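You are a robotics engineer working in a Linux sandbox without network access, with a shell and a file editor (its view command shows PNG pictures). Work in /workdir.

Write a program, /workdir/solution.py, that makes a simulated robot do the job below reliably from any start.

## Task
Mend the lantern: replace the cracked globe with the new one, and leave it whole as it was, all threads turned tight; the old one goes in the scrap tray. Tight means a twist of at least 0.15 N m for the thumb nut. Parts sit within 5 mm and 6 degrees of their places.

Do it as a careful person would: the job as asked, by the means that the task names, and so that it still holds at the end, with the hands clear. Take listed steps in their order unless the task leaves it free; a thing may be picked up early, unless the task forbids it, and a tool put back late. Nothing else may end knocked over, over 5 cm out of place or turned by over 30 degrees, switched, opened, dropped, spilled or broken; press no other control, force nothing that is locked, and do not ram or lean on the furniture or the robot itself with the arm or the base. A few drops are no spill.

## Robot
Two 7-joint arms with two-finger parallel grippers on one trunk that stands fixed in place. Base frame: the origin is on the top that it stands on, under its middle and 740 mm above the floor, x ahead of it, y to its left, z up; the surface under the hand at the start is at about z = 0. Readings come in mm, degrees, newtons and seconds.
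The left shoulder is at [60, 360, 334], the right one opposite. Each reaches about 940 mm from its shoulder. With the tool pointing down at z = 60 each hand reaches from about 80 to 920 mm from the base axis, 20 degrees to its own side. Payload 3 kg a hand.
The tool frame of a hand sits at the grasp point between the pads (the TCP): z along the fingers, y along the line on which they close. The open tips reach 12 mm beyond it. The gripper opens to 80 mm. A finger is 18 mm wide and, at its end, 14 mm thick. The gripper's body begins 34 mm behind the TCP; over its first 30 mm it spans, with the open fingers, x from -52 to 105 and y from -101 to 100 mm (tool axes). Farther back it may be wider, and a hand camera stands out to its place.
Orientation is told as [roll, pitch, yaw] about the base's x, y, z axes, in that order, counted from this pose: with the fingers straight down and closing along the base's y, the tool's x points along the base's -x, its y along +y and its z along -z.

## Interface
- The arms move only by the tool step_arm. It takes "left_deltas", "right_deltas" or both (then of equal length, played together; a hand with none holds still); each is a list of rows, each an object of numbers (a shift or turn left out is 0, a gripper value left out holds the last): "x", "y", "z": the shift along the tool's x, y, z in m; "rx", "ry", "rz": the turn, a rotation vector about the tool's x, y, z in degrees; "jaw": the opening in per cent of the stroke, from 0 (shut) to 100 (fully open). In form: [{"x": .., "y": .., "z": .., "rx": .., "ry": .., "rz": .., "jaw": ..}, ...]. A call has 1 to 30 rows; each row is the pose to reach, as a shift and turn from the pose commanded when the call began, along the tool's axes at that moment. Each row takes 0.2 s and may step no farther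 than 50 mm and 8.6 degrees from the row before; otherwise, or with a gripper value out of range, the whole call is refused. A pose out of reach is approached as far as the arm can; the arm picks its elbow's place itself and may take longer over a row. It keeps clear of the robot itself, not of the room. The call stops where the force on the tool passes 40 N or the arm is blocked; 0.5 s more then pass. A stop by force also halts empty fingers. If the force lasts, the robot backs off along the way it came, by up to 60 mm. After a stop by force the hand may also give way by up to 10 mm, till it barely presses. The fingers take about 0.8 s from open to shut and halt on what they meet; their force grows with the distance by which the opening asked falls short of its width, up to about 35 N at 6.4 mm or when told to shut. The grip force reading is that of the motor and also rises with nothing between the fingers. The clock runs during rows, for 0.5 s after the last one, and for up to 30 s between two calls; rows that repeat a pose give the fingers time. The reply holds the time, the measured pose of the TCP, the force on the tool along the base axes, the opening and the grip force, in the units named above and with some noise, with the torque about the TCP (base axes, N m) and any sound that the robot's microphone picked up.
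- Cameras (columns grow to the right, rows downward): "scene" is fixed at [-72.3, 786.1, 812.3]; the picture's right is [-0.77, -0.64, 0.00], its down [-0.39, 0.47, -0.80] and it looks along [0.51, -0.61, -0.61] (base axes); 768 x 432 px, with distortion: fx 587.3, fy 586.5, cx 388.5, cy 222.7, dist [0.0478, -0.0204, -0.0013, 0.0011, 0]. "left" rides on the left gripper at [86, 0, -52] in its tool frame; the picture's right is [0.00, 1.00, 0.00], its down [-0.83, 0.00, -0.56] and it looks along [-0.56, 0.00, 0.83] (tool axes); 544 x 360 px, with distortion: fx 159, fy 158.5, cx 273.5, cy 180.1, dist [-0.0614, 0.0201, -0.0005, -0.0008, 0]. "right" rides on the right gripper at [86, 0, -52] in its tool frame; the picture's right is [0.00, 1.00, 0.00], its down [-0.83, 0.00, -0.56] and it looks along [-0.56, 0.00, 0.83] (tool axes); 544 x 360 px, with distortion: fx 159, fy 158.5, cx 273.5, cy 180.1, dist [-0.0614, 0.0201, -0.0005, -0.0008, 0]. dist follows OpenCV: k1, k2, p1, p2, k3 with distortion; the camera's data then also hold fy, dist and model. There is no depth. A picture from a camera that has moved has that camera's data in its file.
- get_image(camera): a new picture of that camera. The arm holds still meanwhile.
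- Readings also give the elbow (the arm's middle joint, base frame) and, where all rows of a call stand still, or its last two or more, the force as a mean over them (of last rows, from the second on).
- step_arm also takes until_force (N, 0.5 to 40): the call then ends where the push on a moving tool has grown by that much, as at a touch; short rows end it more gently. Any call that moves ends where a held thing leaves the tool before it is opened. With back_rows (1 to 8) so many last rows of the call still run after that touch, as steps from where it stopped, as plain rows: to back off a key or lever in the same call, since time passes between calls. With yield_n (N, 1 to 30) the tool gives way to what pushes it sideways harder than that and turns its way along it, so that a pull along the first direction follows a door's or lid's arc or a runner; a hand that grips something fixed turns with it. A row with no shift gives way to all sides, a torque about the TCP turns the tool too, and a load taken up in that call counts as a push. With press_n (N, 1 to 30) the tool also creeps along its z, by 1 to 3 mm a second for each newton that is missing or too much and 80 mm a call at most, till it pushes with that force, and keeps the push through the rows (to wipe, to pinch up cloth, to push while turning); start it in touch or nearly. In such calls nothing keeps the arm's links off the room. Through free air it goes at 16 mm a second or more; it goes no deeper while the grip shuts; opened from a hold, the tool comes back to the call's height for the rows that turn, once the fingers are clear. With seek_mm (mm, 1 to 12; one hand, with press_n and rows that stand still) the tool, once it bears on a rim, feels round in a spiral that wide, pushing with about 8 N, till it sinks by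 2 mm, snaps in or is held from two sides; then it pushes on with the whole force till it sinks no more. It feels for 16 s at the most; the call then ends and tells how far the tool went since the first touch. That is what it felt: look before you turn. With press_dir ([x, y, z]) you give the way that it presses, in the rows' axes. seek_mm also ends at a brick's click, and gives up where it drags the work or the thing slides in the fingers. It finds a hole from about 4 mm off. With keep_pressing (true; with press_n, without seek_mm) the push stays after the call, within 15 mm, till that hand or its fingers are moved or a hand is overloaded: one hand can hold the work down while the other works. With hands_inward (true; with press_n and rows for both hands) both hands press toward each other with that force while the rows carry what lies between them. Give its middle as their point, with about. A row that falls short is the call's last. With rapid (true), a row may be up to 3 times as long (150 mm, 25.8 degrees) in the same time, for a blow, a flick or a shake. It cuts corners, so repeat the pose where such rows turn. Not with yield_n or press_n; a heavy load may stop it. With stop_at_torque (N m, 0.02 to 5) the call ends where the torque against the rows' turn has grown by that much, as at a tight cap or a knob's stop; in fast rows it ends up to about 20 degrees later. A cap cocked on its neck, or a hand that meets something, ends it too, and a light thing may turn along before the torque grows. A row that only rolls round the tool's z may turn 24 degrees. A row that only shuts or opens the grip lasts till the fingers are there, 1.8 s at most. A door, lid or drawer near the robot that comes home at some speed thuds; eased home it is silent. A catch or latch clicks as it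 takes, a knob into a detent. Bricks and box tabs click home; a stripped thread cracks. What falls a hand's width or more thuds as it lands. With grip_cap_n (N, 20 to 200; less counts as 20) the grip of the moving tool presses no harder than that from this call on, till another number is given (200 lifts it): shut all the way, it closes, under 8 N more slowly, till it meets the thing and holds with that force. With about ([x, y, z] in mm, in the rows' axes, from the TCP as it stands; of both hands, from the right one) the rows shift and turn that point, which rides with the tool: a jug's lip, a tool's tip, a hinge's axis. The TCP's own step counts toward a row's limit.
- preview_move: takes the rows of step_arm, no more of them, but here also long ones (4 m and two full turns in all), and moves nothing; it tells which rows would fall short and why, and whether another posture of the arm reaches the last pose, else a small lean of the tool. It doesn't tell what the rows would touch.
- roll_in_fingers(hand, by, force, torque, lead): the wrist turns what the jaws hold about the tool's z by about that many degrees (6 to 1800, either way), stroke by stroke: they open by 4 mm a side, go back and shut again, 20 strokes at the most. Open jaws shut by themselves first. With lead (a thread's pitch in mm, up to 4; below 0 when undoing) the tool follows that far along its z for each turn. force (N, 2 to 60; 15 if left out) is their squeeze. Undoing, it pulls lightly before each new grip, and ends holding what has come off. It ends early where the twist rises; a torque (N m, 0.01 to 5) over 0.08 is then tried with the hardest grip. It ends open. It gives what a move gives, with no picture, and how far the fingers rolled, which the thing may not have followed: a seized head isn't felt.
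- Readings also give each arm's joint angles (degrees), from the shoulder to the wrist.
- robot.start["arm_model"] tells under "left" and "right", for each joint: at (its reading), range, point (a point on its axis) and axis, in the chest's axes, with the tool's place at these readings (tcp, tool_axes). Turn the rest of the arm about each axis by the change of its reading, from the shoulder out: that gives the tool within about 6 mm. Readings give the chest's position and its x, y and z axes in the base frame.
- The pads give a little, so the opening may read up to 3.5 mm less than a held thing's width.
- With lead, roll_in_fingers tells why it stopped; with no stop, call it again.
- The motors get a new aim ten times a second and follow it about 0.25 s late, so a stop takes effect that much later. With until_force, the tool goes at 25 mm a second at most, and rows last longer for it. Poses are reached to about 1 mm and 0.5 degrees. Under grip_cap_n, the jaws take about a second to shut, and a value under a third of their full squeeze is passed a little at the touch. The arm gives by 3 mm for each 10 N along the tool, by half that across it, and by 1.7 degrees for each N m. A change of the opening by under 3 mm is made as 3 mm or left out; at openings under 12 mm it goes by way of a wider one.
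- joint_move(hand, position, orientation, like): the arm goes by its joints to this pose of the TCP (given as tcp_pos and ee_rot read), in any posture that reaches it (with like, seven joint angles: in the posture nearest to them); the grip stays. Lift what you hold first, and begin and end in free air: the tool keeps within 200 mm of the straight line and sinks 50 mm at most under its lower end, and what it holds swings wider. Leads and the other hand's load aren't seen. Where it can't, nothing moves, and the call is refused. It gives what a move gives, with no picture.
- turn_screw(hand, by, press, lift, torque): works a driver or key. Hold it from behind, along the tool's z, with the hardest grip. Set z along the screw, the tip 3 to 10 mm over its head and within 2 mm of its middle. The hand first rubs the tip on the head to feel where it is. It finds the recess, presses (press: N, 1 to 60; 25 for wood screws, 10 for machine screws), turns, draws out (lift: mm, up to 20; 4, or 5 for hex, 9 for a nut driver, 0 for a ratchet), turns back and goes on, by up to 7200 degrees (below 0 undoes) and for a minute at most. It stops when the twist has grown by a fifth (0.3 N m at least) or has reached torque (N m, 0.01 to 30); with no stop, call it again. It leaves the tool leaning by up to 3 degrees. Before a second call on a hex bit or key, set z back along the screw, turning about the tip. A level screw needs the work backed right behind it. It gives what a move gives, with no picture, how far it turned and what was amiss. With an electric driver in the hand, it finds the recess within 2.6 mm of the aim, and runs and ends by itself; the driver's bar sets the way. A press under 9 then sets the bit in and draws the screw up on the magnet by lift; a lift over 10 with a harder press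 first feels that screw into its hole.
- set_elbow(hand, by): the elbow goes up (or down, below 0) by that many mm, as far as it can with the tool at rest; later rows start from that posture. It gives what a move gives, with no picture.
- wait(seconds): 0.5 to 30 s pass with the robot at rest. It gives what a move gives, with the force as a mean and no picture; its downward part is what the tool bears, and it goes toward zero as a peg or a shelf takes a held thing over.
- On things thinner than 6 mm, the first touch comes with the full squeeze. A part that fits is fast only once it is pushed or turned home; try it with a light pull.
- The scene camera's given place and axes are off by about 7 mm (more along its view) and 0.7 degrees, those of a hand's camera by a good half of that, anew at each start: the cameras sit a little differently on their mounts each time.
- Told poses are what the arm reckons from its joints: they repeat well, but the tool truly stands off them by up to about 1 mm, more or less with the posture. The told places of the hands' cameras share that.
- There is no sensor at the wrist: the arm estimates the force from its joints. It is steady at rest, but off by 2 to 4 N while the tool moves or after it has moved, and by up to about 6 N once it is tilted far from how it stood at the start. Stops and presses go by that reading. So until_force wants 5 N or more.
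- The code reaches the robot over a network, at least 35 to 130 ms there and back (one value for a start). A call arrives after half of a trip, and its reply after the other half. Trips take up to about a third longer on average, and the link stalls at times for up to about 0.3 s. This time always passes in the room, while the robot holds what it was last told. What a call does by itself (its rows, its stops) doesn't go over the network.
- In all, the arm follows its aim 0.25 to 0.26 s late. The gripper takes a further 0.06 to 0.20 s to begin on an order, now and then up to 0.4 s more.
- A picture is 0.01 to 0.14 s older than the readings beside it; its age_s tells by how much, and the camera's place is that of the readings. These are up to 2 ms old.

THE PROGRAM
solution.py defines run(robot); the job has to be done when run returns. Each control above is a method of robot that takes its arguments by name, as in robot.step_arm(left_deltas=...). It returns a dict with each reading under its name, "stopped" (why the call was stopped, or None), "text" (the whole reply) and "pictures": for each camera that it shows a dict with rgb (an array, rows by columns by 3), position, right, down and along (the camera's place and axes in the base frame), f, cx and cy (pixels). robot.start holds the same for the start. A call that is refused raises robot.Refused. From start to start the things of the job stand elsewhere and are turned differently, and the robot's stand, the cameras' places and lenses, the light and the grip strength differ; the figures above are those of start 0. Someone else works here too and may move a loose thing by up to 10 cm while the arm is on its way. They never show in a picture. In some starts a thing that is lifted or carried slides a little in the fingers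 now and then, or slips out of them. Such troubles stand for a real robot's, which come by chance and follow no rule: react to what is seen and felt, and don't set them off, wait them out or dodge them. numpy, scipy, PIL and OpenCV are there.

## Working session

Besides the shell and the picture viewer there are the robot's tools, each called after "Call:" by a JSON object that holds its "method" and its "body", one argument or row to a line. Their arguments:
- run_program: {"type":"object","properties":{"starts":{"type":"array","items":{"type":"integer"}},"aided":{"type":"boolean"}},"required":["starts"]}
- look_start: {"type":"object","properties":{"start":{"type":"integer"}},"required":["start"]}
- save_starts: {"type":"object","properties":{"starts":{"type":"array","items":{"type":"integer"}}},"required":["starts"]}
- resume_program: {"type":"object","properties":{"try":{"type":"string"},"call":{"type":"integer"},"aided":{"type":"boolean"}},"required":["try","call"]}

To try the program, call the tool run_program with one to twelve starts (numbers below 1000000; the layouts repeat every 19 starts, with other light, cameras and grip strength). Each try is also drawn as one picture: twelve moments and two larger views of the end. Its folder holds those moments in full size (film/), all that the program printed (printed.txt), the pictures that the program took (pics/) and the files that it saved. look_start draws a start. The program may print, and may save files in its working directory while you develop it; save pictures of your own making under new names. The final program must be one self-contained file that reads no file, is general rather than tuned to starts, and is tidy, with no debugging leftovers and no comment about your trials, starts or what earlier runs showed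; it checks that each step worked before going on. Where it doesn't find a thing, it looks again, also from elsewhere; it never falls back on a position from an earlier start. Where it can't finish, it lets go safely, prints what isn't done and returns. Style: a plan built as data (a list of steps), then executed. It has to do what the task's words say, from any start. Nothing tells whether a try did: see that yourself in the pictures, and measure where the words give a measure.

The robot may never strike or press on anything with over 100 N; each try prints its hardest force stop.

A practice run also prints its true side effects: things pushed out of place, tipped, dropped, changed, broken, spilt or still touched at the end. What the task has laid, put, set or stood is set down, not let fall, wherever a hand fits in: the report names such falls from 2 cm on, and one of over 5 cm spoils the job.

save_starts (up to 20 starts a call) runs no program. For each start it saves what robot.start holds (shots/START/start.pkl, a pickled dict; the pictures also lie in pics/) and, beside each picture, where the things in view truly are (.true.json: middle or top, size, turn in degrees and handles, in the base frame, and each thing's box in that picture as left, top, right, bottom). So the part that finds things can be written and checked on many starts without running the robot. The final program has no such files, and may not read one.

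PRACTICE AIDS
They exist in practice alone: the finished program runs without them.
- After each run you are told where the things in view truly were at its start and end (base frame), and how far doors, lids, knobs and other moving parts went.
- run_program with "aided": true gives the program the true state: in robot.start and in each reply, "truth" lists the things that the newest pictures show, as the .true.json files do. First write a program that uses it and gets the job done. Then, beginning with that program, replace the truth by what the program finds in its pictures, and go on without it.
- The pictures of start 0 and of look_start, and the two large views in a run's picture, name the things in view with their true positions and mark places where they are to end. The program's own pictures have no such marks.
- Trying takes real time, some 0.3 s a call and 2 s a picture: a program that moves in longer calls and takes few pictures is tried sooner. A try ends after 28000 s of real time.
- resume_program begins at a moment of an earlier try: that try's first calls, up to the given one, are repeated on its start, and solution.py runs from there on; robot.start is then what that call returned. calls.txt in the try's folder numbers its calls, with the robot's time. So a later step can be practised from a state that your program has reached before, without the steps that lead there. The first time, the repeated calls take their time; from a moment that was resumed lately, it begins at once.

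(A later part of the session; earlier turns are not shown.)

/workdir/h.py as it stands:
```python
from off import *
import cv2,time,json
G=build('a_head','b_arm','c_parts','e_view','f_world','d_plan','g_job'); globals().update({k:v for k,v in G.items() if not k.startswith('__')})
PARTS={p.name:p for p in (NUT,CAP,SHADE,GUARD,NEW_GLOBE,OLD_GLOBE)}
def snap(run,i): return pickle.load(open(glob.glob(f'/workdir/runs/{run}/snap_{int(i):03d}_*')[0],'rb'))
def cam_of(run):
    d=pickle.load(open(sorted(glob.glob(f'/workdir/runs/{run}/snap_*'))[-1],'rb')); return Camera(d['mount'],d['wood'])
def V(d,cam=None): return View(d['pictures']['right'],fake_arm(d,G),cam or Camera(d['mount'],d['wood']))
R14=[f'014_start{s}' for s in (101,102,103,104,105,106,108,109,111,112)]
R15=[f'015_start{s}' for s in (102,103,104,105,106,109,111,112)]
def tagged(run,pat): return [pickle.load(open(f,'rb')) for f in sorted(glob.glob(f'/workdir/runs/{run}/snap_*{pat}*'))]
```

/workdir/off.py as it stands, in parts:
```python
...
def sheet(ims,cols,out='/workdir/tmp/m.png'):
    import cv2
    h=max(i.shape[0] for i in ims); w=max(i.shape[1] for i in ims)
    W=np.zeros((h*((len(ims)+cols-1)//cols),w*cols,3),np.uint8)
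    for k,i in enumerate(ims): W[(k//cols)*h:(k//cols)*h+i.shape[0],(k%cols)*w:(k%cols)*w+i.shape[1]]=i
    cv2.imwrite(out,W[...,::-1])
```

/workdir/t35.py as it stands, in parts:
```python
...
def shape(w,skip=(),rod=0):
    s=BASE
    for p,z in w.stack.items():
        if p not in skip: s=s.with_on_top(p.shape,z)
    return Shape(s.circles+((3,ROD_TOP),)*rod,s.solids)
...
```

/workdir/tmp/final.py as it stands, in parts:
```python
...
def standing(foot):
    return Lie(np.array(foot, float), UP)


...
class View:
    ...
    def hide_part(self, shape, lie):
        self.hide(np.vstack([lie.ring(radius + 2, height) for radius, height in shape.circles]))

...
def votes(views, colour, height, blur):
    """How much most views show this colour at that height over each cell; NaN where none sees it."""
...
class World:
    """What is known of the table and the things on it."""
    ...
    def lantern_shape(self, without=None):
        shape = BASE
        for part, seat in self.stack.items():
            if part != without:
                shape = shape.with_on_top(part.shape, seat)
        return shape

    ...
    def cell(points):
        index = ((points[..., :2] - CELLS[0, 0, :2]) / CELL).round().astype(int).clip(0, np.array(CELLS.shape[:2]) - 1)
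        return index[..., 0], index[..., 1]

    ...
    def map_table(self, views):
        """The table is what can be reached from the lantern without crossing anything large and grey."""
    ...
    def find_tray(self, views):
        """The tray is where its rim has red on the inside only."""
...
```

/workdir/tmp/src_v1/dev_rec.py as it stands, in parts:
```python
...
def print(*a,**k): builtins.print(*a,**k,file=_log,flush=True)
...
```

```bash
cd /workdir; cat src/g_job.py
```

```text
# ---------------------------------------------------------------- the job

IDLE_POSTURE = np.array([42.0, 0, -95, 105, 0, 75, 0])   # the left arm, out of the way
LOOKOUTS = np.array([[350, -60, 480, 180, 25], [330, -270, 430, 190, 25], [620, -330, 430, 260, 25],
                     [600, -10, 430, 100, 25], [320, 150, 430, 170, 25]], float)
LOOKOUT_SHIFTS = [[0, 0, 0, 0, 0], [-30, 30, 0, 15, 0], [10, -40, 0, -15, 0]]
# Stations of a close look at a spot: distance, turn, tilt.
ROUND_THE_LANTERN = [(330, 0, 0), (290, 90, 0), (330, 180, 0)]
ROUND_A_PART = [np.array([(distance, k * turn, tilt) for k in range(3)], float)
                for distance, turn, tilt in ((80, 90, 0), (90, 45, 25), (120, 30, 45), (150, 90, 0), (170, 20, 60),
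                                             (110, 10, -20), (140, 10, 35), (240, 20, 0))]
FEELING_ROUND = [np.zeros(3)] + [radius * heading(first + angle) for radius, first in ((1.25, 45), (2.5, 0))
                                 for angle in (0, 180, 90, 270)]
TIGHT = 0.25   # N m; the task asks for 0.15 at least
TRIES = 10


class Job:
    def __init__(self, robot):
        self.robot = robot
        self.arm = Arm(robot, "right")
        self.camera = Camera(np.zeros(6))
        self.world = World()
        self.routes = Routes(self.arm.chain, self.world)
        self.shifts = cycle(LOOKOUT_SHIFTS)
        self.hold = None
        # How far a part is turned from how it sat on the lantern; while it is held, less the hand's azimuth.
        self.turns = dict.fromkeys(self.world.stack, 0.0)

    # The steps of the plan.

    def make_room(self):
        Arm(self.robot, "left").swing_to(IDLE_POSTURE)

    def look_round(self):
        """Find everything afresh."""
        world, shift = self.world, next(self.shifts)
        views = [self.look_from(pose + shift) for pose in LOOKOUTS]
        world.find_lantern(views)
        world.find_tray(views)
        if not self.camera.mount.any():
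            world.map_table(views)
            self.calibrate(views)
            world.find_tray(views)
            world.map_table(views)
        for view in views:
            world.note_missing(view)
            view.hide_part(world.lantern_shape(), standing(world.lantern))
        for part in list(world.lost):
            self.search(part, views)
        if not world.background:
            for view in views:
                view.hide_part(NEW_GLOBE.shape, world.lie(NEW_GLOBE))
            world.background = views

    def set_aside(self, part):
        self.bring(part, partial(self.routes.parking, part))

    def scrap(self, part):
        world = self.world
        if not world.in_tray(world.lie(part).at(part.shape.height / 2)):
            self.bring(part, lambda: [world.tray + UP * TRAY_FLOOR])

    def fit(self, part):
        self.bring(part, lambda: [self.world.lantern + UP * part.seat])

    def tighten(self, part):
        world = self.world
        if part not in world.stack:
            self.fit(part)
        self.glance()
        self.reach(self.routes.fetch(part, world.lie(part), [world.lie(part).foot]))
        tight = self.roll("torque asked for", by=1800, lead=1.0, torque=TIGHT)
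        self.back_off(part)
        views = self.look_over(world.lantern, ROUND_THE_LANTERN)
        if not (self.find_on_lantern(part, views, NUT_HOME, within=1.5) and tight):
            self.fit(part)
            raise Trouble("it did not run down tight")

    def look_it_over(self):
        self.look_round()
        self.scrap(OLD_GLOBE)
        self.rise()

    # Looking.

    def look(self):
        return View(self.robot.get_image(camera=self.arm.hand)["pictures"][self.arm.hand], self.arm, self.camera)

    def look_from(self, pose):
        self.travel(self.routes.posture(pose, self.arm.joints))
        return self.look()

    def look_over(self, spot, *circuits):
        """Views of a spot from the first of the circuits that has room."""
        for stations in circuits:
            route = self.routes.circuit(spot, stations)
            if route.room > GOOD_ROOM:
                self.travel(route.posture)
                views = []
                for pose in route.way[1:-1]:
                    self.arm.move(pose, step=40, opening=80)
                    views.append(self.look())
                return views
        raise Trouble("there is no room for a close look")

    def calibrate(self, views):
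        """Find the camera's true place on the hand: all views then agree on where the lantern stands."""
        world = self.world
        match = Match(views + self.look_over(world.lantern, ROUND_THE_LANTERN), world.lantern_shape(),
                      standing(world.lantern))
        spread, reaches = [5, 5, 0, 0, 0, 4, 4, 6, 0.5, 0.5, 0.5], (12, 10, 8, 8, 6, 6, 4, 4, 3, 3, 2, 1.5, 1.5)
        tries = np.array([match.refine(depth * np.eye(11)[7], spread, reaches) for depth in (-5, 0, 5)])
        best = tries[match.scores(tries).argmax()]
        lie, score = match.result(best)
        if score < SURE:
            raise Trouble("the views of the lantern do not agree")
        world.lantern, self.camera.mount = lie.foot, best[5:]

    def glance(self):
        self.check(self.look_from(LOOKOUTS[0]))

    def check(self, view):
        gone = self.world.note_missing(view)
        if gone:
            raise Trouble(f"the {gone[0]} is not where it was")

    def search(self, part, views):
        """Look closely wherever the views hint at a lost part, till there is no doubt."""
        world, last = self.world, self.world.lost[part]
        spots = world.likely_spots(views, part)
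        if last is not None:
            spots.insert(0 if apart(last, world.lantern) < 80 else 2, world.lantern)
        found = []
        for spot in spots:
            with suppress(Trouble):
                if spot is world.lantern:
                    close = self.look_over(spot, ROUND_THE_LANTERN)
                    if part == NUT:   # it may lie on the cap
                        found.append(world.match_any_lie(close, part, spot))
                    return self.find_on_lantern(part, close, part.seat)
                found.append(self.inspect(part, spot))
            if best_of(found)[1] > BEYOND_DOUBT:
                break
        self.note(part, *best_of(found))

    def inspect(self, part, spot):
        """How the part lies about a spot, if it is there, and the score."""
        circuits = [stations + [part.shape.height, 0, 0] for stations in ROUND_A_PART]
        return self.world.match_any_lie(self.look_over(spot, *circuits), part, spot)

    def note(self, part, lie, score):
        if score < SURE:
            if part in self.world.loose:
                self.world.lose(part, self.world.lie(part).foot)
            raise Trouble(f"the {part.name} is not in sight")
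        self.world.place(part, lie)

    def find_on_lantern(self, part, views, expected, within=3.5):
        """Find a part on the rod. Returns whether it sits at the expected height."""
        world = self.world
        world.place(part, standing(world.lantern + UP * expected))
        try:
            world.follow_lantern(views)
            height, score = world.match_on_rod(views, part, expected)
        finally:
            world.lose(part, world.lantern)
        if score < SURE:
            raise Trouble(f"the {part.name} is not on the lantern")
        there = abs(height - expected) < within
        world.place(part, standing(world.lantern + UP * (expected if there else height)))
        return there

    def find_again(self, part):
        """Correct a part's place by one close view. Returns how far its middle is from where it was thought."""
        world, lie, middle = self.world, self.world.lie(part), part.shape.height / 2
        if part in world.stack:
            self.find_on_lantern(part, [self.look()], lie.foot[2])
        else:
            self.note(part, *world.match_lie([self.look()], part, lie.at(part.patch[1]), [lie.axis]))
        return world.lie(part).at(middle) - lie.at(middle)

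    def watch_hold(self):
        """See whether the part has slid down or outward in the fingers. Returns the view."""
        arm, part, view = self.arm, self.hold.part, self.look()
        if arm.width < 8:
            raise Slipped("it is no longer in the fingers")
        match = Match([view], part.shape, self.hold.lie(arm.tcp, arm.axes), upright_basis(heading(arm.pose[3])))
        slides = product(range(0, 11, 2), (0, 2.5, 5) if part.tilt else (0,))
        tries = np.array([match.refine(np.pad([-down, 0.0, -out], (0, 8)), [0.5, 0.7, 0.7], (2, 1.5))
                          for down, out in slides])
        scores = match.scores(tries)
        if scores.max() > scores[0] + 0.17:
            self.hold = Hold.of(part, match.result(tries[scores.argmax()])[0], arm.tcp, arm.axes)
        view.hide_part(part.shape, self.hold.lie(arm.tcp, arm.axes))
        return view

    # Handling.

    def rise(self):
        if self.arm.tcp[2] < TRAVEL_HEIGHT - 5:
            self.arm.move(at_height(self.arm.pose, TRAVEL_HEIGHT), step=45)

    def travel(self, posture):
        self.rise()
        if np.abs(posture - self.arm.joints).max() > 1:
            self.arm.swing_to(posture)

    def bring(self, part, goals, may_clear=True):
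        """Take a part to one of its goals. One that is tipped or hemmed in is first stood on a free spot."""
        world, routes = self.world, self.routes
        self.glance()
        for _ in range(6):
            lie = world.lie(part)
            astray = part in world.loose and (lie.lean > 10 or on_lantern(lie.foot))
            usual = Route() if astray else routes.fetch(part, lie, goals(), self.turn_home(part))
            rescue = Route() if usual.room > GOOD_ROOM or part in world.stack else routes.rescue(part, lie)
            neighbour = may_clear and max(usual.room, rescue.room) < 0 and world.neighbour(part)
            if neighbour:
                self.bring(neighbour, partial(routes.parking, neighbour, lie.foot), may_clear=False)
            elif rescue.room > usual.room + GOOD_ROOM:
                self.take(rescue, 8, part.opening - 3)
                self.note(part, *self.inspect(part, self.put([rescue.goal])))
            else:
                self.take(usual, part.width - 3.5, part.width + 3.5)
                return self.confirm(part, self.put(goals()))
        raise Trouble(f"the {part.name} does not stand")

    def confirm(self, part, goal):
        if not on_lantern(goal):
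            self.note(part, *self.world.match_lie([self.look()], part, goal, [UP]))
        elif not self.find_on_lantern(part, [self.look()], part.seat, within=4.2):
            raise Trouble(f"the {part.name} does not sit down")

    def turn_home(self, part, azimuth=0.0):
        return -self.turns[part] - azimuth if part in self.turns else None

    def reach(self, route):
        """Bring the open fingers round a part, by where a close view shows it."""
        if route.room < LEAST_ROOM:
            raise Trouble("there is no room for the arm")
        arm, world, part = self.arm, self.world, route.hold.part
        grasp = route.way[2]
        self.routes.failed.append(grasp)
        self.travel(route.posture)
        self.check(self.look())
        for back, allowed in ((BACK_OFF, 15), (40, 4)):
            before = world.lie(part)
            arm.move(drawn_back(grasp, back), step=40, opening=part.opening)
            shift = self.find_again(part)
            if np.linalg.norm(shift) > allowed:
                raise Trouble(f"the {part.name} has moved")
            swing = wrap(bearing(world.lie(part).axis) - bearing(before.axis)) * before.on_side
            middle = before.at(part.shape.height / 2)
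            grasp = make_pose(middle + shift + turned(grasp[:3] - middle, swing), grasp[3] + swing, grasp[4])
        if not arm.try_move(grasp, step=5, until_force=8):
            arm.settle(grasp)
        if np.linalg.norm(arm.tcp - grasp[:3]) > 3:
            raise Trouble(f"something is in the way to the {part.name}")

    def roll(self, outcome, **turning):
        """Turn the nut in the fingers until the arm reports the outcome."""
        for _ in range(6):
            stopped = self.arm.call("roll_in_fingers", hand=self.arm.hand, force=30, **turning)
            if stopped:
                return outcome in stopped
        return False

    def unscrew(self):
        """Free the nut. At the very top of its thread, a light pull or a short turn and a pull will do."""
        arm = self.arm
        if self.world.stack[NUT] > NUT.seat - 1.5:
            arm.jaws(0)
            for _ in range(4):
                start = arm.pose
                if not arm.try_move(raised(start, 8), step=2, until_force=6):
                    return
                arm.move(start)
                arm.try_move(start + [0, 0, 0, 20, 0], stop_at_torque=0.15)
        if not self.roll("come off", by=-1800, lead=-1.0):
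            raise Trouble("the thumb nut does not come off")

    def take(self, route, narrowest, widest):
        self.reach(route)
        arm, world, part = self.arm, self.world, route.hold.part
        if part == NUT and part in world.stack:
            self.unscrew()
        arm.jaws(0)
        if not narrowest < arm.width < widest:
            arm.jaws(part.opening)
            world.lose(part, world.lie(part).foot)
            raise Trouble(f"the fingers did not close on the {part.name}")
        self.hold = route.hold
        self.routes.failed.clear()
        world.drop(part)
        if part in self.turns:
            self.turns[part] -= arm.pose[3]

    def put(self, goals):
        """Carry what is held to the best of the goals, set it down and back off. Returns that goal."""
        arm, world, part = self.arm, self.world, self.hold.part
        start, lie = arm.pose, self.hold.lie(arm.tcp, arm.axes)
        route = self.routes.carry(self.hold, arm.joints, start, goals, self.turn_home(part, start[3]))
        if route.room < LEAST_ROOM or on_lantern(lie.foot) and arm.try_move(route.way[0], step=5, until_force=12):
            self.lay_down()
            raise Trouble(f"the {part.name} cannot be taken away")
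        arm.move(*route.way[:4])
        view, goal, azimuth = self.watch_hold(), route.goal, route.way[4, 3]
        if on_lantern(goal) or world.in_tray(goal):
            self.check(view)
        if on_lantern(goal):
            self.slide_on(azimuth)
        else:
            self.set_down(goal, azimuth)
        self.release(goal)
        self.back_off(part)
        return goal

    def press_down(self, goal, azimuth, slack):
        """Lower the part, slowly at the end, until it bears. Returns whether it is within `slack` of its goal."""
        arm, down = self.arm, self.hold.down_on(goal, azimuth)
        deepest = raised(down, -10 if on_lantern(goal) else -45)
        if on_lantern(goal):
            arm.settle(at_height(down, arm.tcp[2]))
        for force in (6, 9):
            caught = arm.tcp[2] > down[2] + 7 and arm.try_move(raised(down, 5), step=5, until_force=force)
            if not (caught or arm.try_move(deepest, step=2, until_force=force)):
                raise Trouble(f"there is nothing under the {self.hold.part.name}")
            if arm.tcp[2] < down[2] + (slack if force > 6 else 2):
                return True
        return False

    def set_down(self, goal, azimuth):
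        if not self.press_down(goal, azimuth, 14):
            self.world.avoided.append(goal)
            raise Trouble(f"something is in the way under the {self.hold.part.name}")

    def slide_on(self, azimuth):
        """Lower the part onto the lantern; where it catches, look again and try a little to the side."""
        world, part = self.world, self.hold.part
        for offset in FEELING_ROUND:
            if self.press_down(world.lantern + UP * part.seat + offset, azimuth, part.slack):
                return
            self.arm.move(raised(self.arm.pose, 8))
            view = self.watch_hold()
            with suppress(Trouble):
                world.follow_lantern([view])
        raise Trouble(f"the {part.name} does not go on")

    def lay_down(self):
        """Lower what is held onto whatever is under it, and let it go."""
        self.arm.try_move(at_height(self.arm.pose, 0), step=5, until_force=6)
        self.release(self.arm.tcp)

    def release(self, spot):
        part, self.hold = self.hold.part, None
        self.world.lose(part, spot)
        if part in self.turns:
            self.turns[part] += self.arm.pose[3]
        self.arm.jaws(part.opening)

    def back_off(self, part):
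        self.arm.move(drawn_back(self.arm.pose, BACK_OFF), step=20, opening=part.opening)

    # When things go wrong.

    def free_hand(self):
        """Set aside what is held, and go up."""
        if self.hold:
            self.put(self.routes.parking(self.hold.part))
        self.rise()
        self.arm.jaws(80)

    def note_slip(self):
        if self.hold:
            self.release(self.arm.tcp)
            self.arm.call("wait", seconds=3)

    def attempt(self, action, *parts):
        """Do one step; after any trouble, take stock and try again."""
        for count in range(TRIES):
            try:
                try:
                    if count:
                        self.free_hand()
                        self.look_round()
                    action(self, *parts)
                    return True
                except Slipped:
                    self.note_slip()
                    raise
            except Trouble as trouble:
                print(f"  trouble: {trouble}")
        return False

    def let_go(self):
        """Leave the hand empty and clear, as gently as can be."""
        with suppress(Trouble):
            self.free_hand()
        with suppress(Trouble):
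            if self.hold:
                self.lay_down()
            self.rise()


PLAN = [
    ("move the left arm out of the way", Job.make_room),
    ("find the lantern, the new globe and the scrap tray", Job.look_round),
    ("unscrew the thumb nut and set it aside", Job.set_aside, NUT),
    ("lift off the vent cap", Job.set_aside, CAP),
    ("lift off the shade", Job.set_aside, SHADE),
    ("lift off the globe guard", Job.set_aside, GUARD),
    ("put the cracked globe into the scrap tray", Job.scrap, OLD_GLOBE),
    ("fit the new globe", Job.fit, NEW_GLOBE),
    ("put the globe guard back", Job.fit, GUARD),
    ("put the shade back", Job.fit, SHADE),
    ("put the vent cap back", Job.fit, CAP),
    ("set the thumb nut on its thread", Job.fit, NUT),
    ("turn the thumb nut tight", Job.tighten, NUT),
    ("look the work over", Job.look_it_over),
]


def run(robot):
    job = Job(robot)
    for index, (title, *step) in enumerate(PLAN):
        print(title)
        if not job.attempt(*step):
            job.let_go()
            print("Not done:", "; ".join(title for title, *_ in PLAN[index:]))
            return
    print("The lantern is mended.")
```

```bash
cd /workdir; cat src/dev_log.py src/dev_rec.py; head -60 runs/027_start312/log.txt | cut -c1-220
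```

```text
# ---- development logging
np.set_printoptions(precision=1,suppress=True,linewidth=200)
import time as _time
_R=None
def _true(part):
    t=_R.truth.get(part.name)
    return '' if t is None else f"true c={t['centre']} tilt {t['tilt']} yaw {t['yaw']}"
def _wrap(cls,name,after):
    f=getattr(cls,name)
    def g(self,*a,**k):
        r=f(self,*a,**k); after(self,r,*a,**k); return r
    setattr(cls,name,g)
def _tagged(self):
    st=[]; f=sys._getframe(1)
    while f and len(st)<2:
        if f.f_code.co_name not in('look_from','<listcomp>','g','<lambda>'): st.append(f.f_code.co_name)
        f=f.f_back
    _R.tag='-'.join(st[::-1]); _R.extra=dict(mount=self.camera.mount,wood=self.camera.wood,lantern=self.world.lantern,hold=self.hold and (self.hold.part.name,self.hold.foot,self.hold.axis)); return _look(self)
_look=Job.look; Job.look=_tagged
_wrap(World,'match_lie',lambda s,r,v,p,near,ax: print(f"   [{_R.calls}|{_R.n-1}] lie {p.name} near {near[:2]} c={r[0].at(p.shape.height/2)} lean {r[0].lean:.0f} az {bearing(r[0].axis):.0f} score {r[1]:.2f}",_true(p)))
_wrap(World,'match_on_rod',lambda s,r,v,p,e: print(f"   [{_R.calls}|{_R.n-1}] rod {p.name} {s.lantern[:2]} h {r[0]:.1f} score {r[1]:.2f}",_true(p)))
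_wrap(World,'note_lantern',lambda s,r,f,sc: (sc<0.45 or apart(f,s.lantern)>0.6) and print(f"   lantern seen {f[:2]} {sc:.2f}"))
_wrap(World,'note_missing',lambda s,r,v: r and print(f"   [{_R.calls}|{_R.n-1}] missing",r))
_wrap(World,'likely_spots',lambda s,r,v,p: print("   spots",p.name,[x[:2].tolist() for x in r],_true(p)))
_wrap(Job,'calibrate',lambda s,r,v: print("   mount",s.camera.mount,s.world.lantern,_true(NUT)))
_wrap(Job,'press_down',lambda s,r,g,a,sl: print(f"   [{_R.calls}] down {g} {r} high {s.arm.tcp[2]-s.hold.down_on(g,a)[2]:.1f} F {s.arm.read('ft_force')}"))
_wrap(Routes,'carry',lambda s,r,*a: print(f"   [{_R.calls}] carry to {r.goal} room {r.room:.2f} az {r.way[0,3]:.0f}->{r.way[4,3]:.0f} tilt {r.way[0,4]:.0f}->{r.way[4,4]:.0f} level {r.hold.level:.0f}"))
_reach=Job.reach
def _reach2(self,route):
    if route.way is not None: print(f"   [{_R.calls}] reach {route.way[2]} room {route.room:.2f} q {route.posture.round()}")
    return _reach(self,route)
Job.reach=_reach2
_watch=Job.watch_hold
def _watch2(self):
    h=self.hold; v=_watch(self); p=h.part; t=_R.truth.get(p.name); c=self.hold.lie(self.arm.tcp,self.arm.axes).at(p.shape.height/2)
    if self.hold is not h: print(f"   [{_R.calls}|{_R.n-1}] SLID",self.hold.foot-h.foot,f"level {self.hold.level:.0f}")
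    if t is not None and (np.abs(c-t['centre']).max()>2.5 or t['tilt']>2): print(f"   [{_R.calls}|{_R.n-1}] hold off",c-t['centre'],'tilt',t['tilt'])
    return v
Job.watch_hold=_watch2
_run=run
def run(robot):
    global _R
    _R=Recorder(robot); t=_time.process_time()
    try: _run(_R)
    except Exception:
        import traceback; print(traceback.format_exc()); raise
    print('clock',_R.last['clock'],'cpu',round(_time.process_time()-t))
    L=open('log.txt').read(); builtins.print(L.count('trouble'),'troubles',L.count('slipped'),'slips',[l.strip()[:60] for l in L.split('\n') if 'Not done' in l or 'mended' in l or 'GAVE' in l])
# ---- development recorder
import pickle, sys, builtins
_log=open('log.txt','w')
def print(*a,**k): builtins.print(*a,**k,file=_log,flush=True)
class Recorder:
    def __init__(s, robot):
        s._r=robot; s.start=robot.start; s.Refused=robot.Refused; s.last=robot.start; s.n=0; s.tag=''; s.extra={}; s.truth={}; s.calls=0
        s._note(robot.start)
    def _note(s,rep):
        for t in rep.get('truth') or []: s.truth[t['name']]=t
    def __getattr__(s,name):
        def f(**kw):
            rep=getattr(s._r,name)(**kw); s._note(rep); s.calls+=1
            if name=='get_image':
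                d={k:v for k,v in s.last.items() if k not in('pictures','truth','arm_model')}; d.update(rep); d['tag']=s.tag; d['call']=s.calls; d.update(getattr(s,'extra',{}))
                pickle.dump(d,open(f'snap_{s.n:03d}_{s.tag.replace(" ","-")}.pkl','wb')); s.n+=1
            else:
                s.last=rep
                tail=[l for l in rep['text'].split('chest axes')[1].split('\n')[1:] if l and 'head pan' not in l]
                snd=[l for l in rep['text'].split('\n') if 'sound' in l or 'hear' in l]
                if (tail or snd or rep['stopped']) and not (name=='step_arm' and not snd and 'as much as was asked' in (rep['stopped'] or '')):
                    print(f"      [{s.calls}] t={rep['clock']} {name} p={rep['right_tcp_pos']} F={rep['right_ft_force']} M={rep['right_moment']} w={rep['right_gripper_width']}", [t[:130] for t in dict.fromkeys(tail+snd)])
            return rep
        return f
move the left arm out of the way
find the lantern, the new globe and the scrap tray
   mount [-2.   0.  -9.3  0.2 -0.1 -0.2] [390.3 221.4   0. ] true c=[390.0, 220.0, 255.0] tilt 0 yaw -164.0
   spots new globe [[510.0, 495.0], [485.0, 620.0], [480.0, 455.0], [155.0, 5.0], [160.0, 55.0]] true c=[175.0, 23.0, 41.0] tilt 0 yaw -155.0
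   [26|10] lie new globe near [155.   5.] c=[162.4  -8.2  29.2] lean 90 az 16 score 0.12 true c=[233.0, -10.0, 41.0] tilt 0 yaw -170.0
   [26|10] lie new globe near [122.9 -19.3] c=[120.1  -2.1  29.2] lean 90 az -165 score 0.06 true c=[233.0, -10.0, 41.0] tilt 0 yaw -170.0
   [26|10] lie new globe near [201.9   2.8] c=[209.4 -17.2  29.2] lean 90 az 15 score 0.15 true c=[233.0, -10.0, 41.0] tilt 0 yaw -170.0
   [34|13] lie new globe near [160.  55.] c=[172.8  28.   29.2] lean 90 az 173 score 0.09 true c=[233.0, -10.0, 41.0] tilt 0 yaw -170.0
   [34|13] lie new globe near [213.5  23.4] c=[208.1  -0.2  29.2] lean 90 az -6 score 0.19 true c=[233.0, -10.0, 41.0] tilt 0 yaw -170.0
   [34|13] lie new globe near [132.   32.7] c=[125.4   9.2  29.2] lean 90 az 175 score 0.07 true c=[233.0, -10.0, 41.0] tilt 0 yaw -170.0
  trouble: the new globe is not in sight
   spots new globe [[705.0, 480.0], [510.0, 495.0], [30.0, 600.0], [30.0, 685.0], [35.0, 550.0]] true c=[233.0, -10.0, 41.0] tilt 0 yaw -170.0
  trouble: the new globe is not in sight
   spots new globe [[510.0, 495.0], [485.0, 630.0], [750.0, 470.0], [480.0, 455.0], [750.0, 405.0]] true c=[233.0, -10.0, 41.0] tilt 0 yaw -170.0
  trouble: the new globe is not in sight
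   spots new globe [[510.0, 495.0], [485.0, 620.0], [480.0, 450.0], [235.0, -30.0], [235.0, 20.0]] true c=[233.0, -10.0, 41.0] tilt 0 yaw -170.0
   [75|31] lie new globe near [235. -30.] c=[233.8  -8.6  41. ] lean 0 az 0 score 0.56 true c=[233.0, -10.0, 41.0] tilt 0 yaw -170.0
unscrew the thumb nut and set it aside
   [88] reach [390.1 221.3 262.7 330.    0. ] room 1.00 q [ 60.  20.  -0.  81.   0.  79. -90.]
   [92|39] rod thumb nut [390.2 221.3] h 248.2 score 0.52 true c=[390.0, 220.0, 255.0] tilt 0 yaw -164.0
   [94|40] rod thumb nut [390.2 221.4] h 248.3 score 0.58 true c=[390.0, 220.0, 255.0] tilt 0 yaw -164.0
      [100] t=255.8 roll_in_fingers p=[390.0, 220.1, 264.5] F=[-0.9, -0.4, 1.6] M=[0.17, -0.23, -0.1] w=37.8 ['fingers rolled: -830.0', 'strokes: 6']
      [101] t=329.5 roll_in_fingers p=[389.7, 220.2, 267.6] F=[0.9, -0.4, 2.0] M=[0.18, 0.06, -0.2] w=37.8 ['fingers rolled: -910.0', 'strokes: 6']
      [102] t=374.3 roll_in_fingers p=[389.9, 220.6, 273.0] F=[-1.0, -0.1, 0.1] M=[0.06, -0.26, -0.09] w=23.8 ['fingers rolled: -540.0', 'strokes: 4', 'stopped: it has come off its thread and is still held']
   [103] carry to [215. 165.   0.] room 1.00 az 90->60 tilt -0->0 level 0
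   [108] down [215. 165.   0.] True high 0.9 F [-1.2 -1.5  3.2]
   [111|42] lie thumb nut near [215. 165.] c=[216.5 166.1   7. ] lean 0 az 0 score 0.60 true c=[216.0, 165.0, 7.0] tilt 0 yaw -75.0
lift off the vent cap
   [114] reach [390.2 221.4 246.  330.    0. ] room 1.00 q [ 60.  20.  -0.  81.   0.  79. -90.]
   [118|45] rod vent cap [390.2 221.5] h 231.5 score 0.51 true c=[390.0, 220.0, 240.0] tilt 0 yaw -164.0
   [120|46] rod vent cap [390.1 221.4] h 231.3 score 0.51 true c=[390.0, 220.0, 240.0] tilt 0 yaw -164.0
   [126] carry to [495.  70.   0.] room 1.00 az -30->-60 tilt 0->0 level 0
   [131] down [495.  70.   0.] True high 0.6 F [-1.1 -1.3  2.7]
   [134|48] lie vent cap near [495.  70.] c=[495.1  71.4   8.5] lean 0 az 0 score 0.63 true c=[495.0, 70.0, 9.0] tilt 0 yaw 165.0
lift off the shade
   [137] reach [390.1 221.4 233.5 345.    0. ] room 1.00 q [  59.   20.    1.   81.   -1.   79. -104.]
   [141|51] rod lantern shade [390.3 221.5] h 207.6 score 0.70 true c=[390.0, 220.0, 220.0] tilt 0 yaw -164.0
   [143|52] rod lantern shade [390.3 221.5] h 207.9 score 0.67 true c=[390.0, 220.0, 220.0] tilt 0 yaw -164.0
   [149] carry to [380.  35.   0.] room 1.00 az -15->-45 tilt -0->0 level 0
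   [152|53] SLID [-0.8 -0.8  3.4] level -0
   [154] down [380.  35.   0.] True high -0.3 F [-1.  -0.2  1.6]
   [157|54] lie lantern shade near [380.  35.] c=[380.7  35.7  12. ] lean 0 az 0 score 0.76 true c=[380.0, 34.0, 12.0] tilt 0 yaw 157.0
lift off the globe guard
   [160] reach [391.8 218.9 219.  120.   65. ] room 1.00 q [ 40.   9.   2. 110.  72.  69.  67.]
   [164|57] rod globe guard [390.2 221.7] h 118.0 score 0.61 true c=[390.0, 221.0, 167.0] tilt 0 yaw -164.0
   [166|58] rod globe guard [390.5 221.8] h 118.0 score 0.53 true c=[390.0, 221.0, 167.0] tilt 0 yaw -164.0
   [172] carry to [495. -30.   0.] room 1.00 az 120->120 tilt 65->65 level 65
   [176|59] hold off [0.1 1.4 3.6] tilt 1
   [179] down [495. -30.   0.] True high 3.5 F [-1.9 -1.7  0.4]
   [182|60] lie globe guard near [495. -30.] c=[496.9 -30.3  48.8] lean 0 az 0 score 0.74 true c=[496.0, -31.0, 49.0] tilt 0 yaw -165.0
put the cracked globe into the scrap tray
   [185] reach [390.5 221.8 191.2 120.   65. ] room 1.00 q [ 40.   9.   2. 110.  72.  68.  67.]
   [189|63] rod cracked globe [390.4 221.8] h 117.5 score 0.51 true c=[390.0, 220.0, 159.0] tilt 0 yaw -164.0
   [191|64] rod cracked globe [390.3 221.7] h 117.5 score 0.46 true c=[390.0, 220.0, 159.0] tilt 0 yaw -164.0
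   [197] carry to [ 426. -236.    4.] room 1.00 az 120->150 tilt 65->65 level 65
   [203] down [ 426. -236.    4.] True high 0.8 F [-1.9 -3.5 -0.3]
   [206|66] lie cracked globe near [ 426. -236.] c=[ 427.1 -234.6   45. ] lean 0 az 0 score 0.50 true c=[426.0, -236.0, 45.0] tilt 0 yaw -134.0
fit the new globe
   [209] reach [233.8  -8.6  73.3 150.   65. ] room 1.00 q [ 33. -13.  -5. 133.  51. 101.  49.]
   [213|69] lie new globe near [233.8  -8.6] c=[234.3  -9.1  41. ] lean 0 az 0 score 0.51 true c=[233.0, -10.0, 41.0] tilt 0 yaw -170.0
```

```bash
cd /workdir; ls runs/027_start312 | head -50; cat off.py; cat show.py; cat t44.py | head -40
```

```text
calls.txt
film
film.png
log.txt
pics
printed.txt
snap_000_attempt-look_round.pkl
snap_001_attempt-look_round.pkl
snap_002_attempt-look_round.pkl
snap_003_attempt-look_round.pkl
snap_004_attempt-look_round.pkl
snap_005_calibrate-look_over.pkl
snap_006_calibrate-look_over.pkl
snap_007_calibrate-look_over.pkl
snap_008_inspect-look_over.pkl
snap_009_inspect-look_over.pkl
snap_010_inspect-look_over.pkl
snap_011_inspect-look_over.pkl
snap_012_inspect-look_over.pkl
snap_013_inspect-look_over.pkl
snap_014_attempt-look_round.pkl
snap_015_attempt-look_round.pkl
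snap_016_attempt-look_round.pkl
snap_017_attempt-look_round.pkl
snap_018_attempt-look_round.pkl
snap_019_attempt-look_round.pkl
snap_020_attempt-look_round.pkl
snap_021_attempt-look_round.pkl
snap_022_attempt-look_round.pkl
snap_023_attempt-look_round.pkl
snap_024_attempt-look_round.pkl
snap_025_attempt-look_round.pkl
snap_026_attempt-look_round.pkl
snap_027_attempt-look_round.pkl
snap_028_attempt-look_round.pkl
snap_029_inspect-look_over.pkl
snap_030_inspect-look_over.pkl
snap_031_inspect-look_over.pkl
snap_032_attempt-look_round.pkl
snap_033_attempt-look_round.pkl
snap_034_attempt-look_round.pkl
snap_035_attempt-look_round.pkl
snap_036_attempt-look_round.pkl
snap_037_bring-glance.pkl
snap_038__reach2-reach.pkl
snap_039_reach-find_again.pkl
snap_040_reach-find_again.pkl
snap_041__watch2-watch_hold.pkl
snap_042_bring-confirm.pkl
snap_043_bring-glance.pkl
import pickle,glob,sys,os
import numpy as np
from types import SimpleNamespace as NS
np.set_printoptions(precision=2,suppress=True,linewidth=200)
def build(*names):
    src=''.join(open(f'/workdir/src/{n}.py').read() for n in names)
    import types; m=types.ModuleType('sol'); sys.modules['sol']=m; exec(compile(src,'sol','exec'),m.__dict__); return m.__dict__
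def fake_arm(d,G):
    a=G['Arm'].__new__(G['Arm']); a.hand='right'; a.reply=d; return a
def snaps(run,pat): return [pickle.load(open(f,'rb')) for f in sorted(glob.glob(f'/workdir/runs/{run}/snap_*{pat}*.pkl'))]
def truth(d,n):
    for t in d['truth']:
        if t['name']==n: return t
def draw(G,view,match=None,x=None,crop=(172,90,372,310),sc=4,mask=False,txt=''):
    import cv2
    im=view.picture['rgb'].copy()
    if mask: im=(im*(0.6+0.4*view.open[...,None])).astype(np.uint8)
    l,t,r,b=crop; im=cv2.resize(im[t:b,l:r],None,fx=sc,fy=sc,interpolation=cv2.INTER_CUBIC)
    if match is not None:
        for v,p,n in match.trace(x[None]):
            if v is view:
                for u in p[0]: cv2.circle(im,(int(round((u[0]-l+.5)*sc-.5)),int(round((u[1]-t+.5)*sc-.5))),1,(0,255,255),-1)
    cv2.putText(im,txt,(3,14),0,0.5,(255,0,255),1)
    return im
def sheet(ims,cols,out='/workdir/tmp/m.png'):
    import cv2
    h=max(i.shape[0] for i in ims); w=max(i.shape[1] for i in ims)
    W=np.zeros((h*((len(ims)+cols-1)//cols),w*cols,3),np.uint8)
    for k,i in enumerate(ims): W[(k//cols)*h:(k//cols)*h+i.shape[0],(k%cols)*w:(k%cols)*w+i.shape[1]]=i
    cv2.imwrite(out,W[...,::-1])
"""show.py cols scale run:idx[:l,t,r,b] ..."""
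from off import *
import cv2
cols,sc=int(sys.argv[1]),float(sys.argv[2]); ims=[]
for a in sys.argv[3:]:
    run,idx,*c=a.split(':')
    for i in idx.split(','):
        d=pickle.load(open(glob.glob(f'/workdir/runs/{run}/snap_{int(i):03d}_*')[0],'rb')); im=d['pictures']['right']['rgb']
        if c: l,t,r,b=map(int,c[0].split(',')); im=im[t:b,l:r]
        im=cv2.resize(im,None,fx=sc,fy=sc,interpolation=cv2.INTER_CUBIC); cv2.putText(im,f"{run[4:]} {i} {d['tag']}",(3,14),0,0.45,(255,0,255),1); ims.append(im)
sheet(ims,cols)
"""collect groups of views of a part on the table"""
from h import *
import re
out=[]
for r in sorted(glob.glob('runs/01[46]_*')+glob.glob('runs/02[1-9]_*')):
    run=r[5:]; seen={}
    if not os.path.exists(r+'/log.txt'): continue
    for l in open(r+'/log.txt'):
        m=re.match(r'\s*\[\d+\|(\d+)\] lie (.*?) near \[\s*(\S+)\s+(\S+)\s*\] c=.*? lean (\d+) az (\S+) score (\S+) true c=(\[.*?\]) tilt (\d+) yaw (\S+)',l)
        if not m: continue
        i=int(m[1]); f=glob.glob(f'{r}/snap_{i:03d}_*')
        if not f: continue
        three='inspect' in f[0]; c=np.array(eval(m[8])); near=np.array([float(m[3]),float(m[4]),0])
        key=(m[2],three,tuple((c/4).round()),int(m[9])//45,tuple((near/20).round())); seen[key]=seen.get(key,0)+1
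        if seen[key]>(1 if three else 2): continue
        out.append(dict(run=run,idx=list(range(i-2*three,i+1)),part=m[2],near=near,c=c,tilt=int(m[9]),yaw=float(m[10]),lean=int(m[5]),az=float(m[6]),score=float(m[7])))
pickle.dump(out,open('tmp/groups.pkl','wb'))
from collections import Counter
print(Counter((g['part'],len(g['idx']),round(g['tilt']/90)*90 if apart(g['c'],g['near'])<30 else 'absent') for g in out))
```

```bash
cd /workdir; grep -h "spots" runs/02[47]_start*/log.txt | cut -c1-200 | head -70
```

```text
   spots new globe [[375.0, -15.0], [340.0, 20.0], [-50.0, -250.0], [20.0, -510.0], [-50.0, 65.0]] true c=[358.0, 4.0, 41.0] tilt 0 yaw 37.0
   spots globe guard [[345.0, 40.0], [370.0, -35.0], [740.0, 300.0], [315.0, -10.0], [40.0, 590.0]] true c=[235.0, 176.0, 167.0] tilt 0 yaw 178.0
   spots new globe [[285.0, 100.0], [0.0, 235.0], [10.0, 70.0], [285.0, 50.0], [95.0, -525.0]] true c=[282.0, 74.0, 41.0] tilt 0 yaw -107.0
   spots thumb nut [[600.0, -135.0], [625.0, -125.0]] true c=[600.0, -134.0, 7.0] tilt 0 yaw -136.0
   spots new globe [[370.0, 165.0], [370.0, 115.0], [-50.0, -250.0], [755.0, -220.0], [55.0, -515.0]] true c=[365.0, 150.0, 41.0] tilt 0 yaw 117.0
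   spots new globe [[345.0, -30.0], [345.0, -80.0], [-50.0, -245.0], [-45.0, 245.0], [55.0, -515.0]] true c=[350.0, -44.0, 41.0] tilt 0 yaw -66.0
   spots new globe [[540.0, 465.0], [320.0, 35.0], [310.0, 85.0], [10.0, 70.0], [115.0, -455.0]] true c=[306.0, 54.0, 41.0] tilt 0 yaw 50.0
   spots thumb nut [] true c=[409.0, 201.0, 261.0] tilt 0 yaw 77.0
   spots thumb nut [[440.0, 150.0], [450.0, 125.0], [470.0, 145.0]] true c=[447.0, 136.0, 7.0] tilt 0 yaw -162.0
   spots lantern shade [[530.0, -45.0], [490.0, 25.0], [540.0, -125.0], [450.0, -55.0]] true c=[514.0, -45.0, 12.0] tilt 0 yaw -29.0
   spots thumb nut [[455.0, 5.0]] true c=[456.0, 4.0, 7.0] tilt 180 yaw 105.0
   spots new globe [[480.0, 495.0], [360.0, 40.0], [340.0, 85.0], [170.0, -405.0], [465.0, 445.0]] true c=[338.0, 56.0, 41.0] tilt 0 yaw -70.0
   spots new globe [[440.0, 75.0], [115.0, -455.0], [405.0, 40.0], [755.0, 65.0], [170.0, -465.0]] true c=[428.0, 65.0, 41.0] tilt 0 yaw 44.0
   spots lantern shade [[610.0, -70.0], [620.0, -150.0], [545.0, -120.0], [570.0, 0.0], [685.0, -100.0]] true c=[602.0, -80.0, 12.0] tilt 0 yaw -135.0
   spots new globe [[395.0, -20.0], [445.0, -15.0], [415.0, -65.0], [10.0, 70.0], [25.0, 235.0]] true c=[416.0, -21.0, 41.0] tilt 0 yaw 158.0
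   spots vent cap [[565.0, -145.0], [795.0, 295.0], [760.0, 270.0], [15.0, 655.0], [15.0, 615.0]] true c=[561.0, -147.0, 9.0] tilt 0 yaw -160.0
   spots new globe [[320.0, -65.0], [90.0, -525.0], [15.0, 70.0], [0.0, 235.0], [0.0, -80.0]] true c=[320.0, -60.0, 41.0] tilt 0 yaw 0.0
   spots new globe [[545.0, -30.0], [495.0, -35.0], [0.0, -245.0], [15.0, 70.0], [25.0, 635.0]] true c=[526.0, -30.0, 41.0] tilt 0 yaw -21.0
   spots globe guard [[335.0, -40.0], [775.0, 460.0], [735.0, 210.0], [745.0, 270.0], [770.0, 400.0]] true c=[336.0, -39.0, 49.0] tilt 0 yaw -62.0
   spots thumb nut [[385.0, -90.0]] true c=[387.0, -91.0, 7.0] tilt 0 yaw -65.0
   spots new globe [[270.0, -75.0], [275.0, -25.0], [95.0, -575.0], [15.0, 70.0], [30.0, 635.0]] true c=[271.0, -54.0, 41.0] tilt 0 yaw 30.0
   spots new globe [[260.0, -60.0], [260.0, -10.0], [435.0, 445.0], [-20.0, 245.0], [-20.0, -70.0]] true c=[259.0, -35.0, 41.0] tilt 0 yaw 108.0
   spots new globe [[510.0, 495.0], [485.0, 620.0], [480.0, 455.0], [155.0, 5.0], [160.0, 55.0]] true c=[175.0, 23.0, 41.0] tilt 0 yaw -155.0
   spots new globe [[705.0, 480.0], [510.0, 495.0], [30.0, 600.0], [30.0, 685.0], [35.0, 550.0]] true c=[233.0, -10.0, 41.0] tilt 0 yaw -170.0
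   spots new globe [[510.0, 495.0], [485.0, 630.0], [750.0, 470.0], [480.0, 455.0], [750.0, 405.0]] true c=[233.0, -10.0, 41.0] tilt 0 yaw -170.0
   spots new globe [[510.0, 495.0], [485.0, 620.0], [480.0, 450.0], [235.0, -30.0], [235.0, 20.0]] true c=[233.0, -10.0, 41.0] tilt 0 yaw -170.0
   spots vent cap [[500.0, 75.0], [720.0, 485.0], [465.0, 55.0], [500.0, 35.0], [465.0, 95.0]] true c=[497.0, 72.0, 9.0] tilt 0 yaw 168.0
   spots new globe [[460.0, 85.0], [410.0, 85.0], [105.0, -470.0], [0.0, 235.0], [0.0, 75.0]] true c=[442.0, 82.0, 41.0] tilt 0 yaw 101.0
   spots new globe [[320.0, 10.0], [105.0, -480.0], [300.0, 55.0], [0.0, -245.0], [15.0, 70.0]] true c=[305.0, 33.0, 41.0] tilt 0 yaw -116.0
   spots new globe [[135.0, -30.0], [560.0, 400.0], [155.0, 15.0], [560.0, 350.0], [105.0, -465.0]] true c=[148.0, -8.0, 41.0] tilt 0 yaw -54.0
   spots cracked globe [[640.0, -20.0], [710.0, -480.0], [650.0, -70.0], [775.0, 485.0], [135.0, -45.0]] true c=[492.0, -211.0, 45.0] tilt 0 yaw -65.0
   spots cracked globe [[300.0, 0.0], [350.0, 0.0], [370.0, -55.0], [120.0, 25.0], [310.0, -85.0]] true c=[492.0, -211.0, 45.0] tilt 0 yaw -65.0
   spots cracked globe [[300.0, 0.0], [370.0, -25.0], [340.0, -85.0], [265.0, 80.0], [120.0, 25.0]] true c=[492.0, -211.0, 45.0] tilt 0 yaw -65.0
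   spots new globe [[10.0, -15.0], [-35.0, 10.0], [-90.0, 25.0], [30.0, 30.0], [365.0, -40.0]] true c=[358.0, -23.0, 41.0] tilt 0 yaw 155.0
   spots new globe [[320.0, -40.0], [300.0, 5.0], [775.0, 210.0], [15.0, 70.0], [-5.0, -240.0]] true c=[318.0, -23.0, 41.0] tilt 0 yaw 154.0
   spots new globe [[435.0, -85.0], [485.0, -70.0], [105.0, -470.0], [0.0, 75.0], [-5.0, 225.0]] true c=[457.0, -72.0, 41.0] tilt 0 yaw -90.0
   spots new globe [[375.0, -10.0], [340.0, 25.0], [-50.0, -250.0], [55.0, -515.0], [85.0, -465.0]] true c=[358.0, 4.0, 41.0] tilt 0 yaw 37.0
   spots new globe [[285.0, 100.0], [90.0, -525.0], [0.0, -245.0], [-5.0, 230.0], [280.0, 50.0]] true c=[282.0, 74.0, 41.0] tilt 0 yaw -107.0
   spots thumb nut [[450.0, -85.0]] true c=[450.0, -85.0, 7.0] tilt 0 yaw -169.0
   spots new globe [[370.0, 165.0], [370.0, 115.0], [-50.0, -250.0], [95.0, -450.0], [755.0, 85.0]] true c=[365.0, 150.0, 41.0] tilt 0 yaw 117.0
   spots new globe [[360.0, -60.0], [325.0, -25.0], [-45.0, 245.0], [-50.0, -250.0], [55.0, -515.0]] true c=[350.0, -44.0, 41.0] tilt 0 yaw -66.0
   spots new globe [[540.0, 460.0], [320.0, 35.0], [310.0, 85.0], [105.0, -470.0], [20.0, 240.0]] true c=[306.0, 54.0, 41.0] tilt 0 yaw 50.0
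```

```bash
cd /workdir; cat > t63.py <<'E'
from h import *
def world_of(run):
    cam=cam_of(run); ds=[snap(run,i) for i in range(5)]; vs=[V(d,cam) for d in ds]
    w=World(); w.lantern=snap(run,8)['lantern']; w.find_tray(vs); w.map_table(vs); return w,cam
def views_of(run,first,w,cam):
    vs=[V(snap(run,i),cam) for i in range(first,first+5)]
    for v in vs: v.hide_part(w.lantern_shape(),standing(w.lantern))
    return vs
def pic(m,top=1,pts=()):
    im=cv2.applyColorMap((np.nan_to_num(m)/top*255).clip(0,255).astype(np.uint8),cv2.COLORMAP_JET)[...,::-1].copy()
    im[np.isnan(m)]=60
    im=cv2.resize(im[::-1,::-1],None,fx=2,fy=2,interpolation=cv2.INTER_NEAREST)
    for p in pts:
        i,j=World.cell(np.array(p,float)); cv2.circle(im,(int((m.shape[1]-1-j)*2),int((m.shape[0]-1-i)*2)),14,(255,255,255),1)
    return im
if __name__=='__main__':
    run='027_start312'; w,cam=world_of(run); ims=[]
    for first,p in ((0,(175,23)),(14,(233,-10)),(19,(233,-10)),(24,(233,-10))):
        vs=views_of(run,first,w,cam); m=votes(vs,'grey',41,17); m[w.free<15]=np.nan
        ims.append(pic(m,0.6,[p])); print(m[World.cell(np.array(p,float))])
    sheet(ims,2)
E
python3 t63.py; python3 - <<'E'
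import shutil; shutil.copy('/workdir/tmp/m.png','/workdir/tmp/m1.png')
E
python3 show.py 3 1 027_start312:14,15,16,17,18,24
```

```text
0.30174157
0.31416908
0.24485059
0.31542507
```

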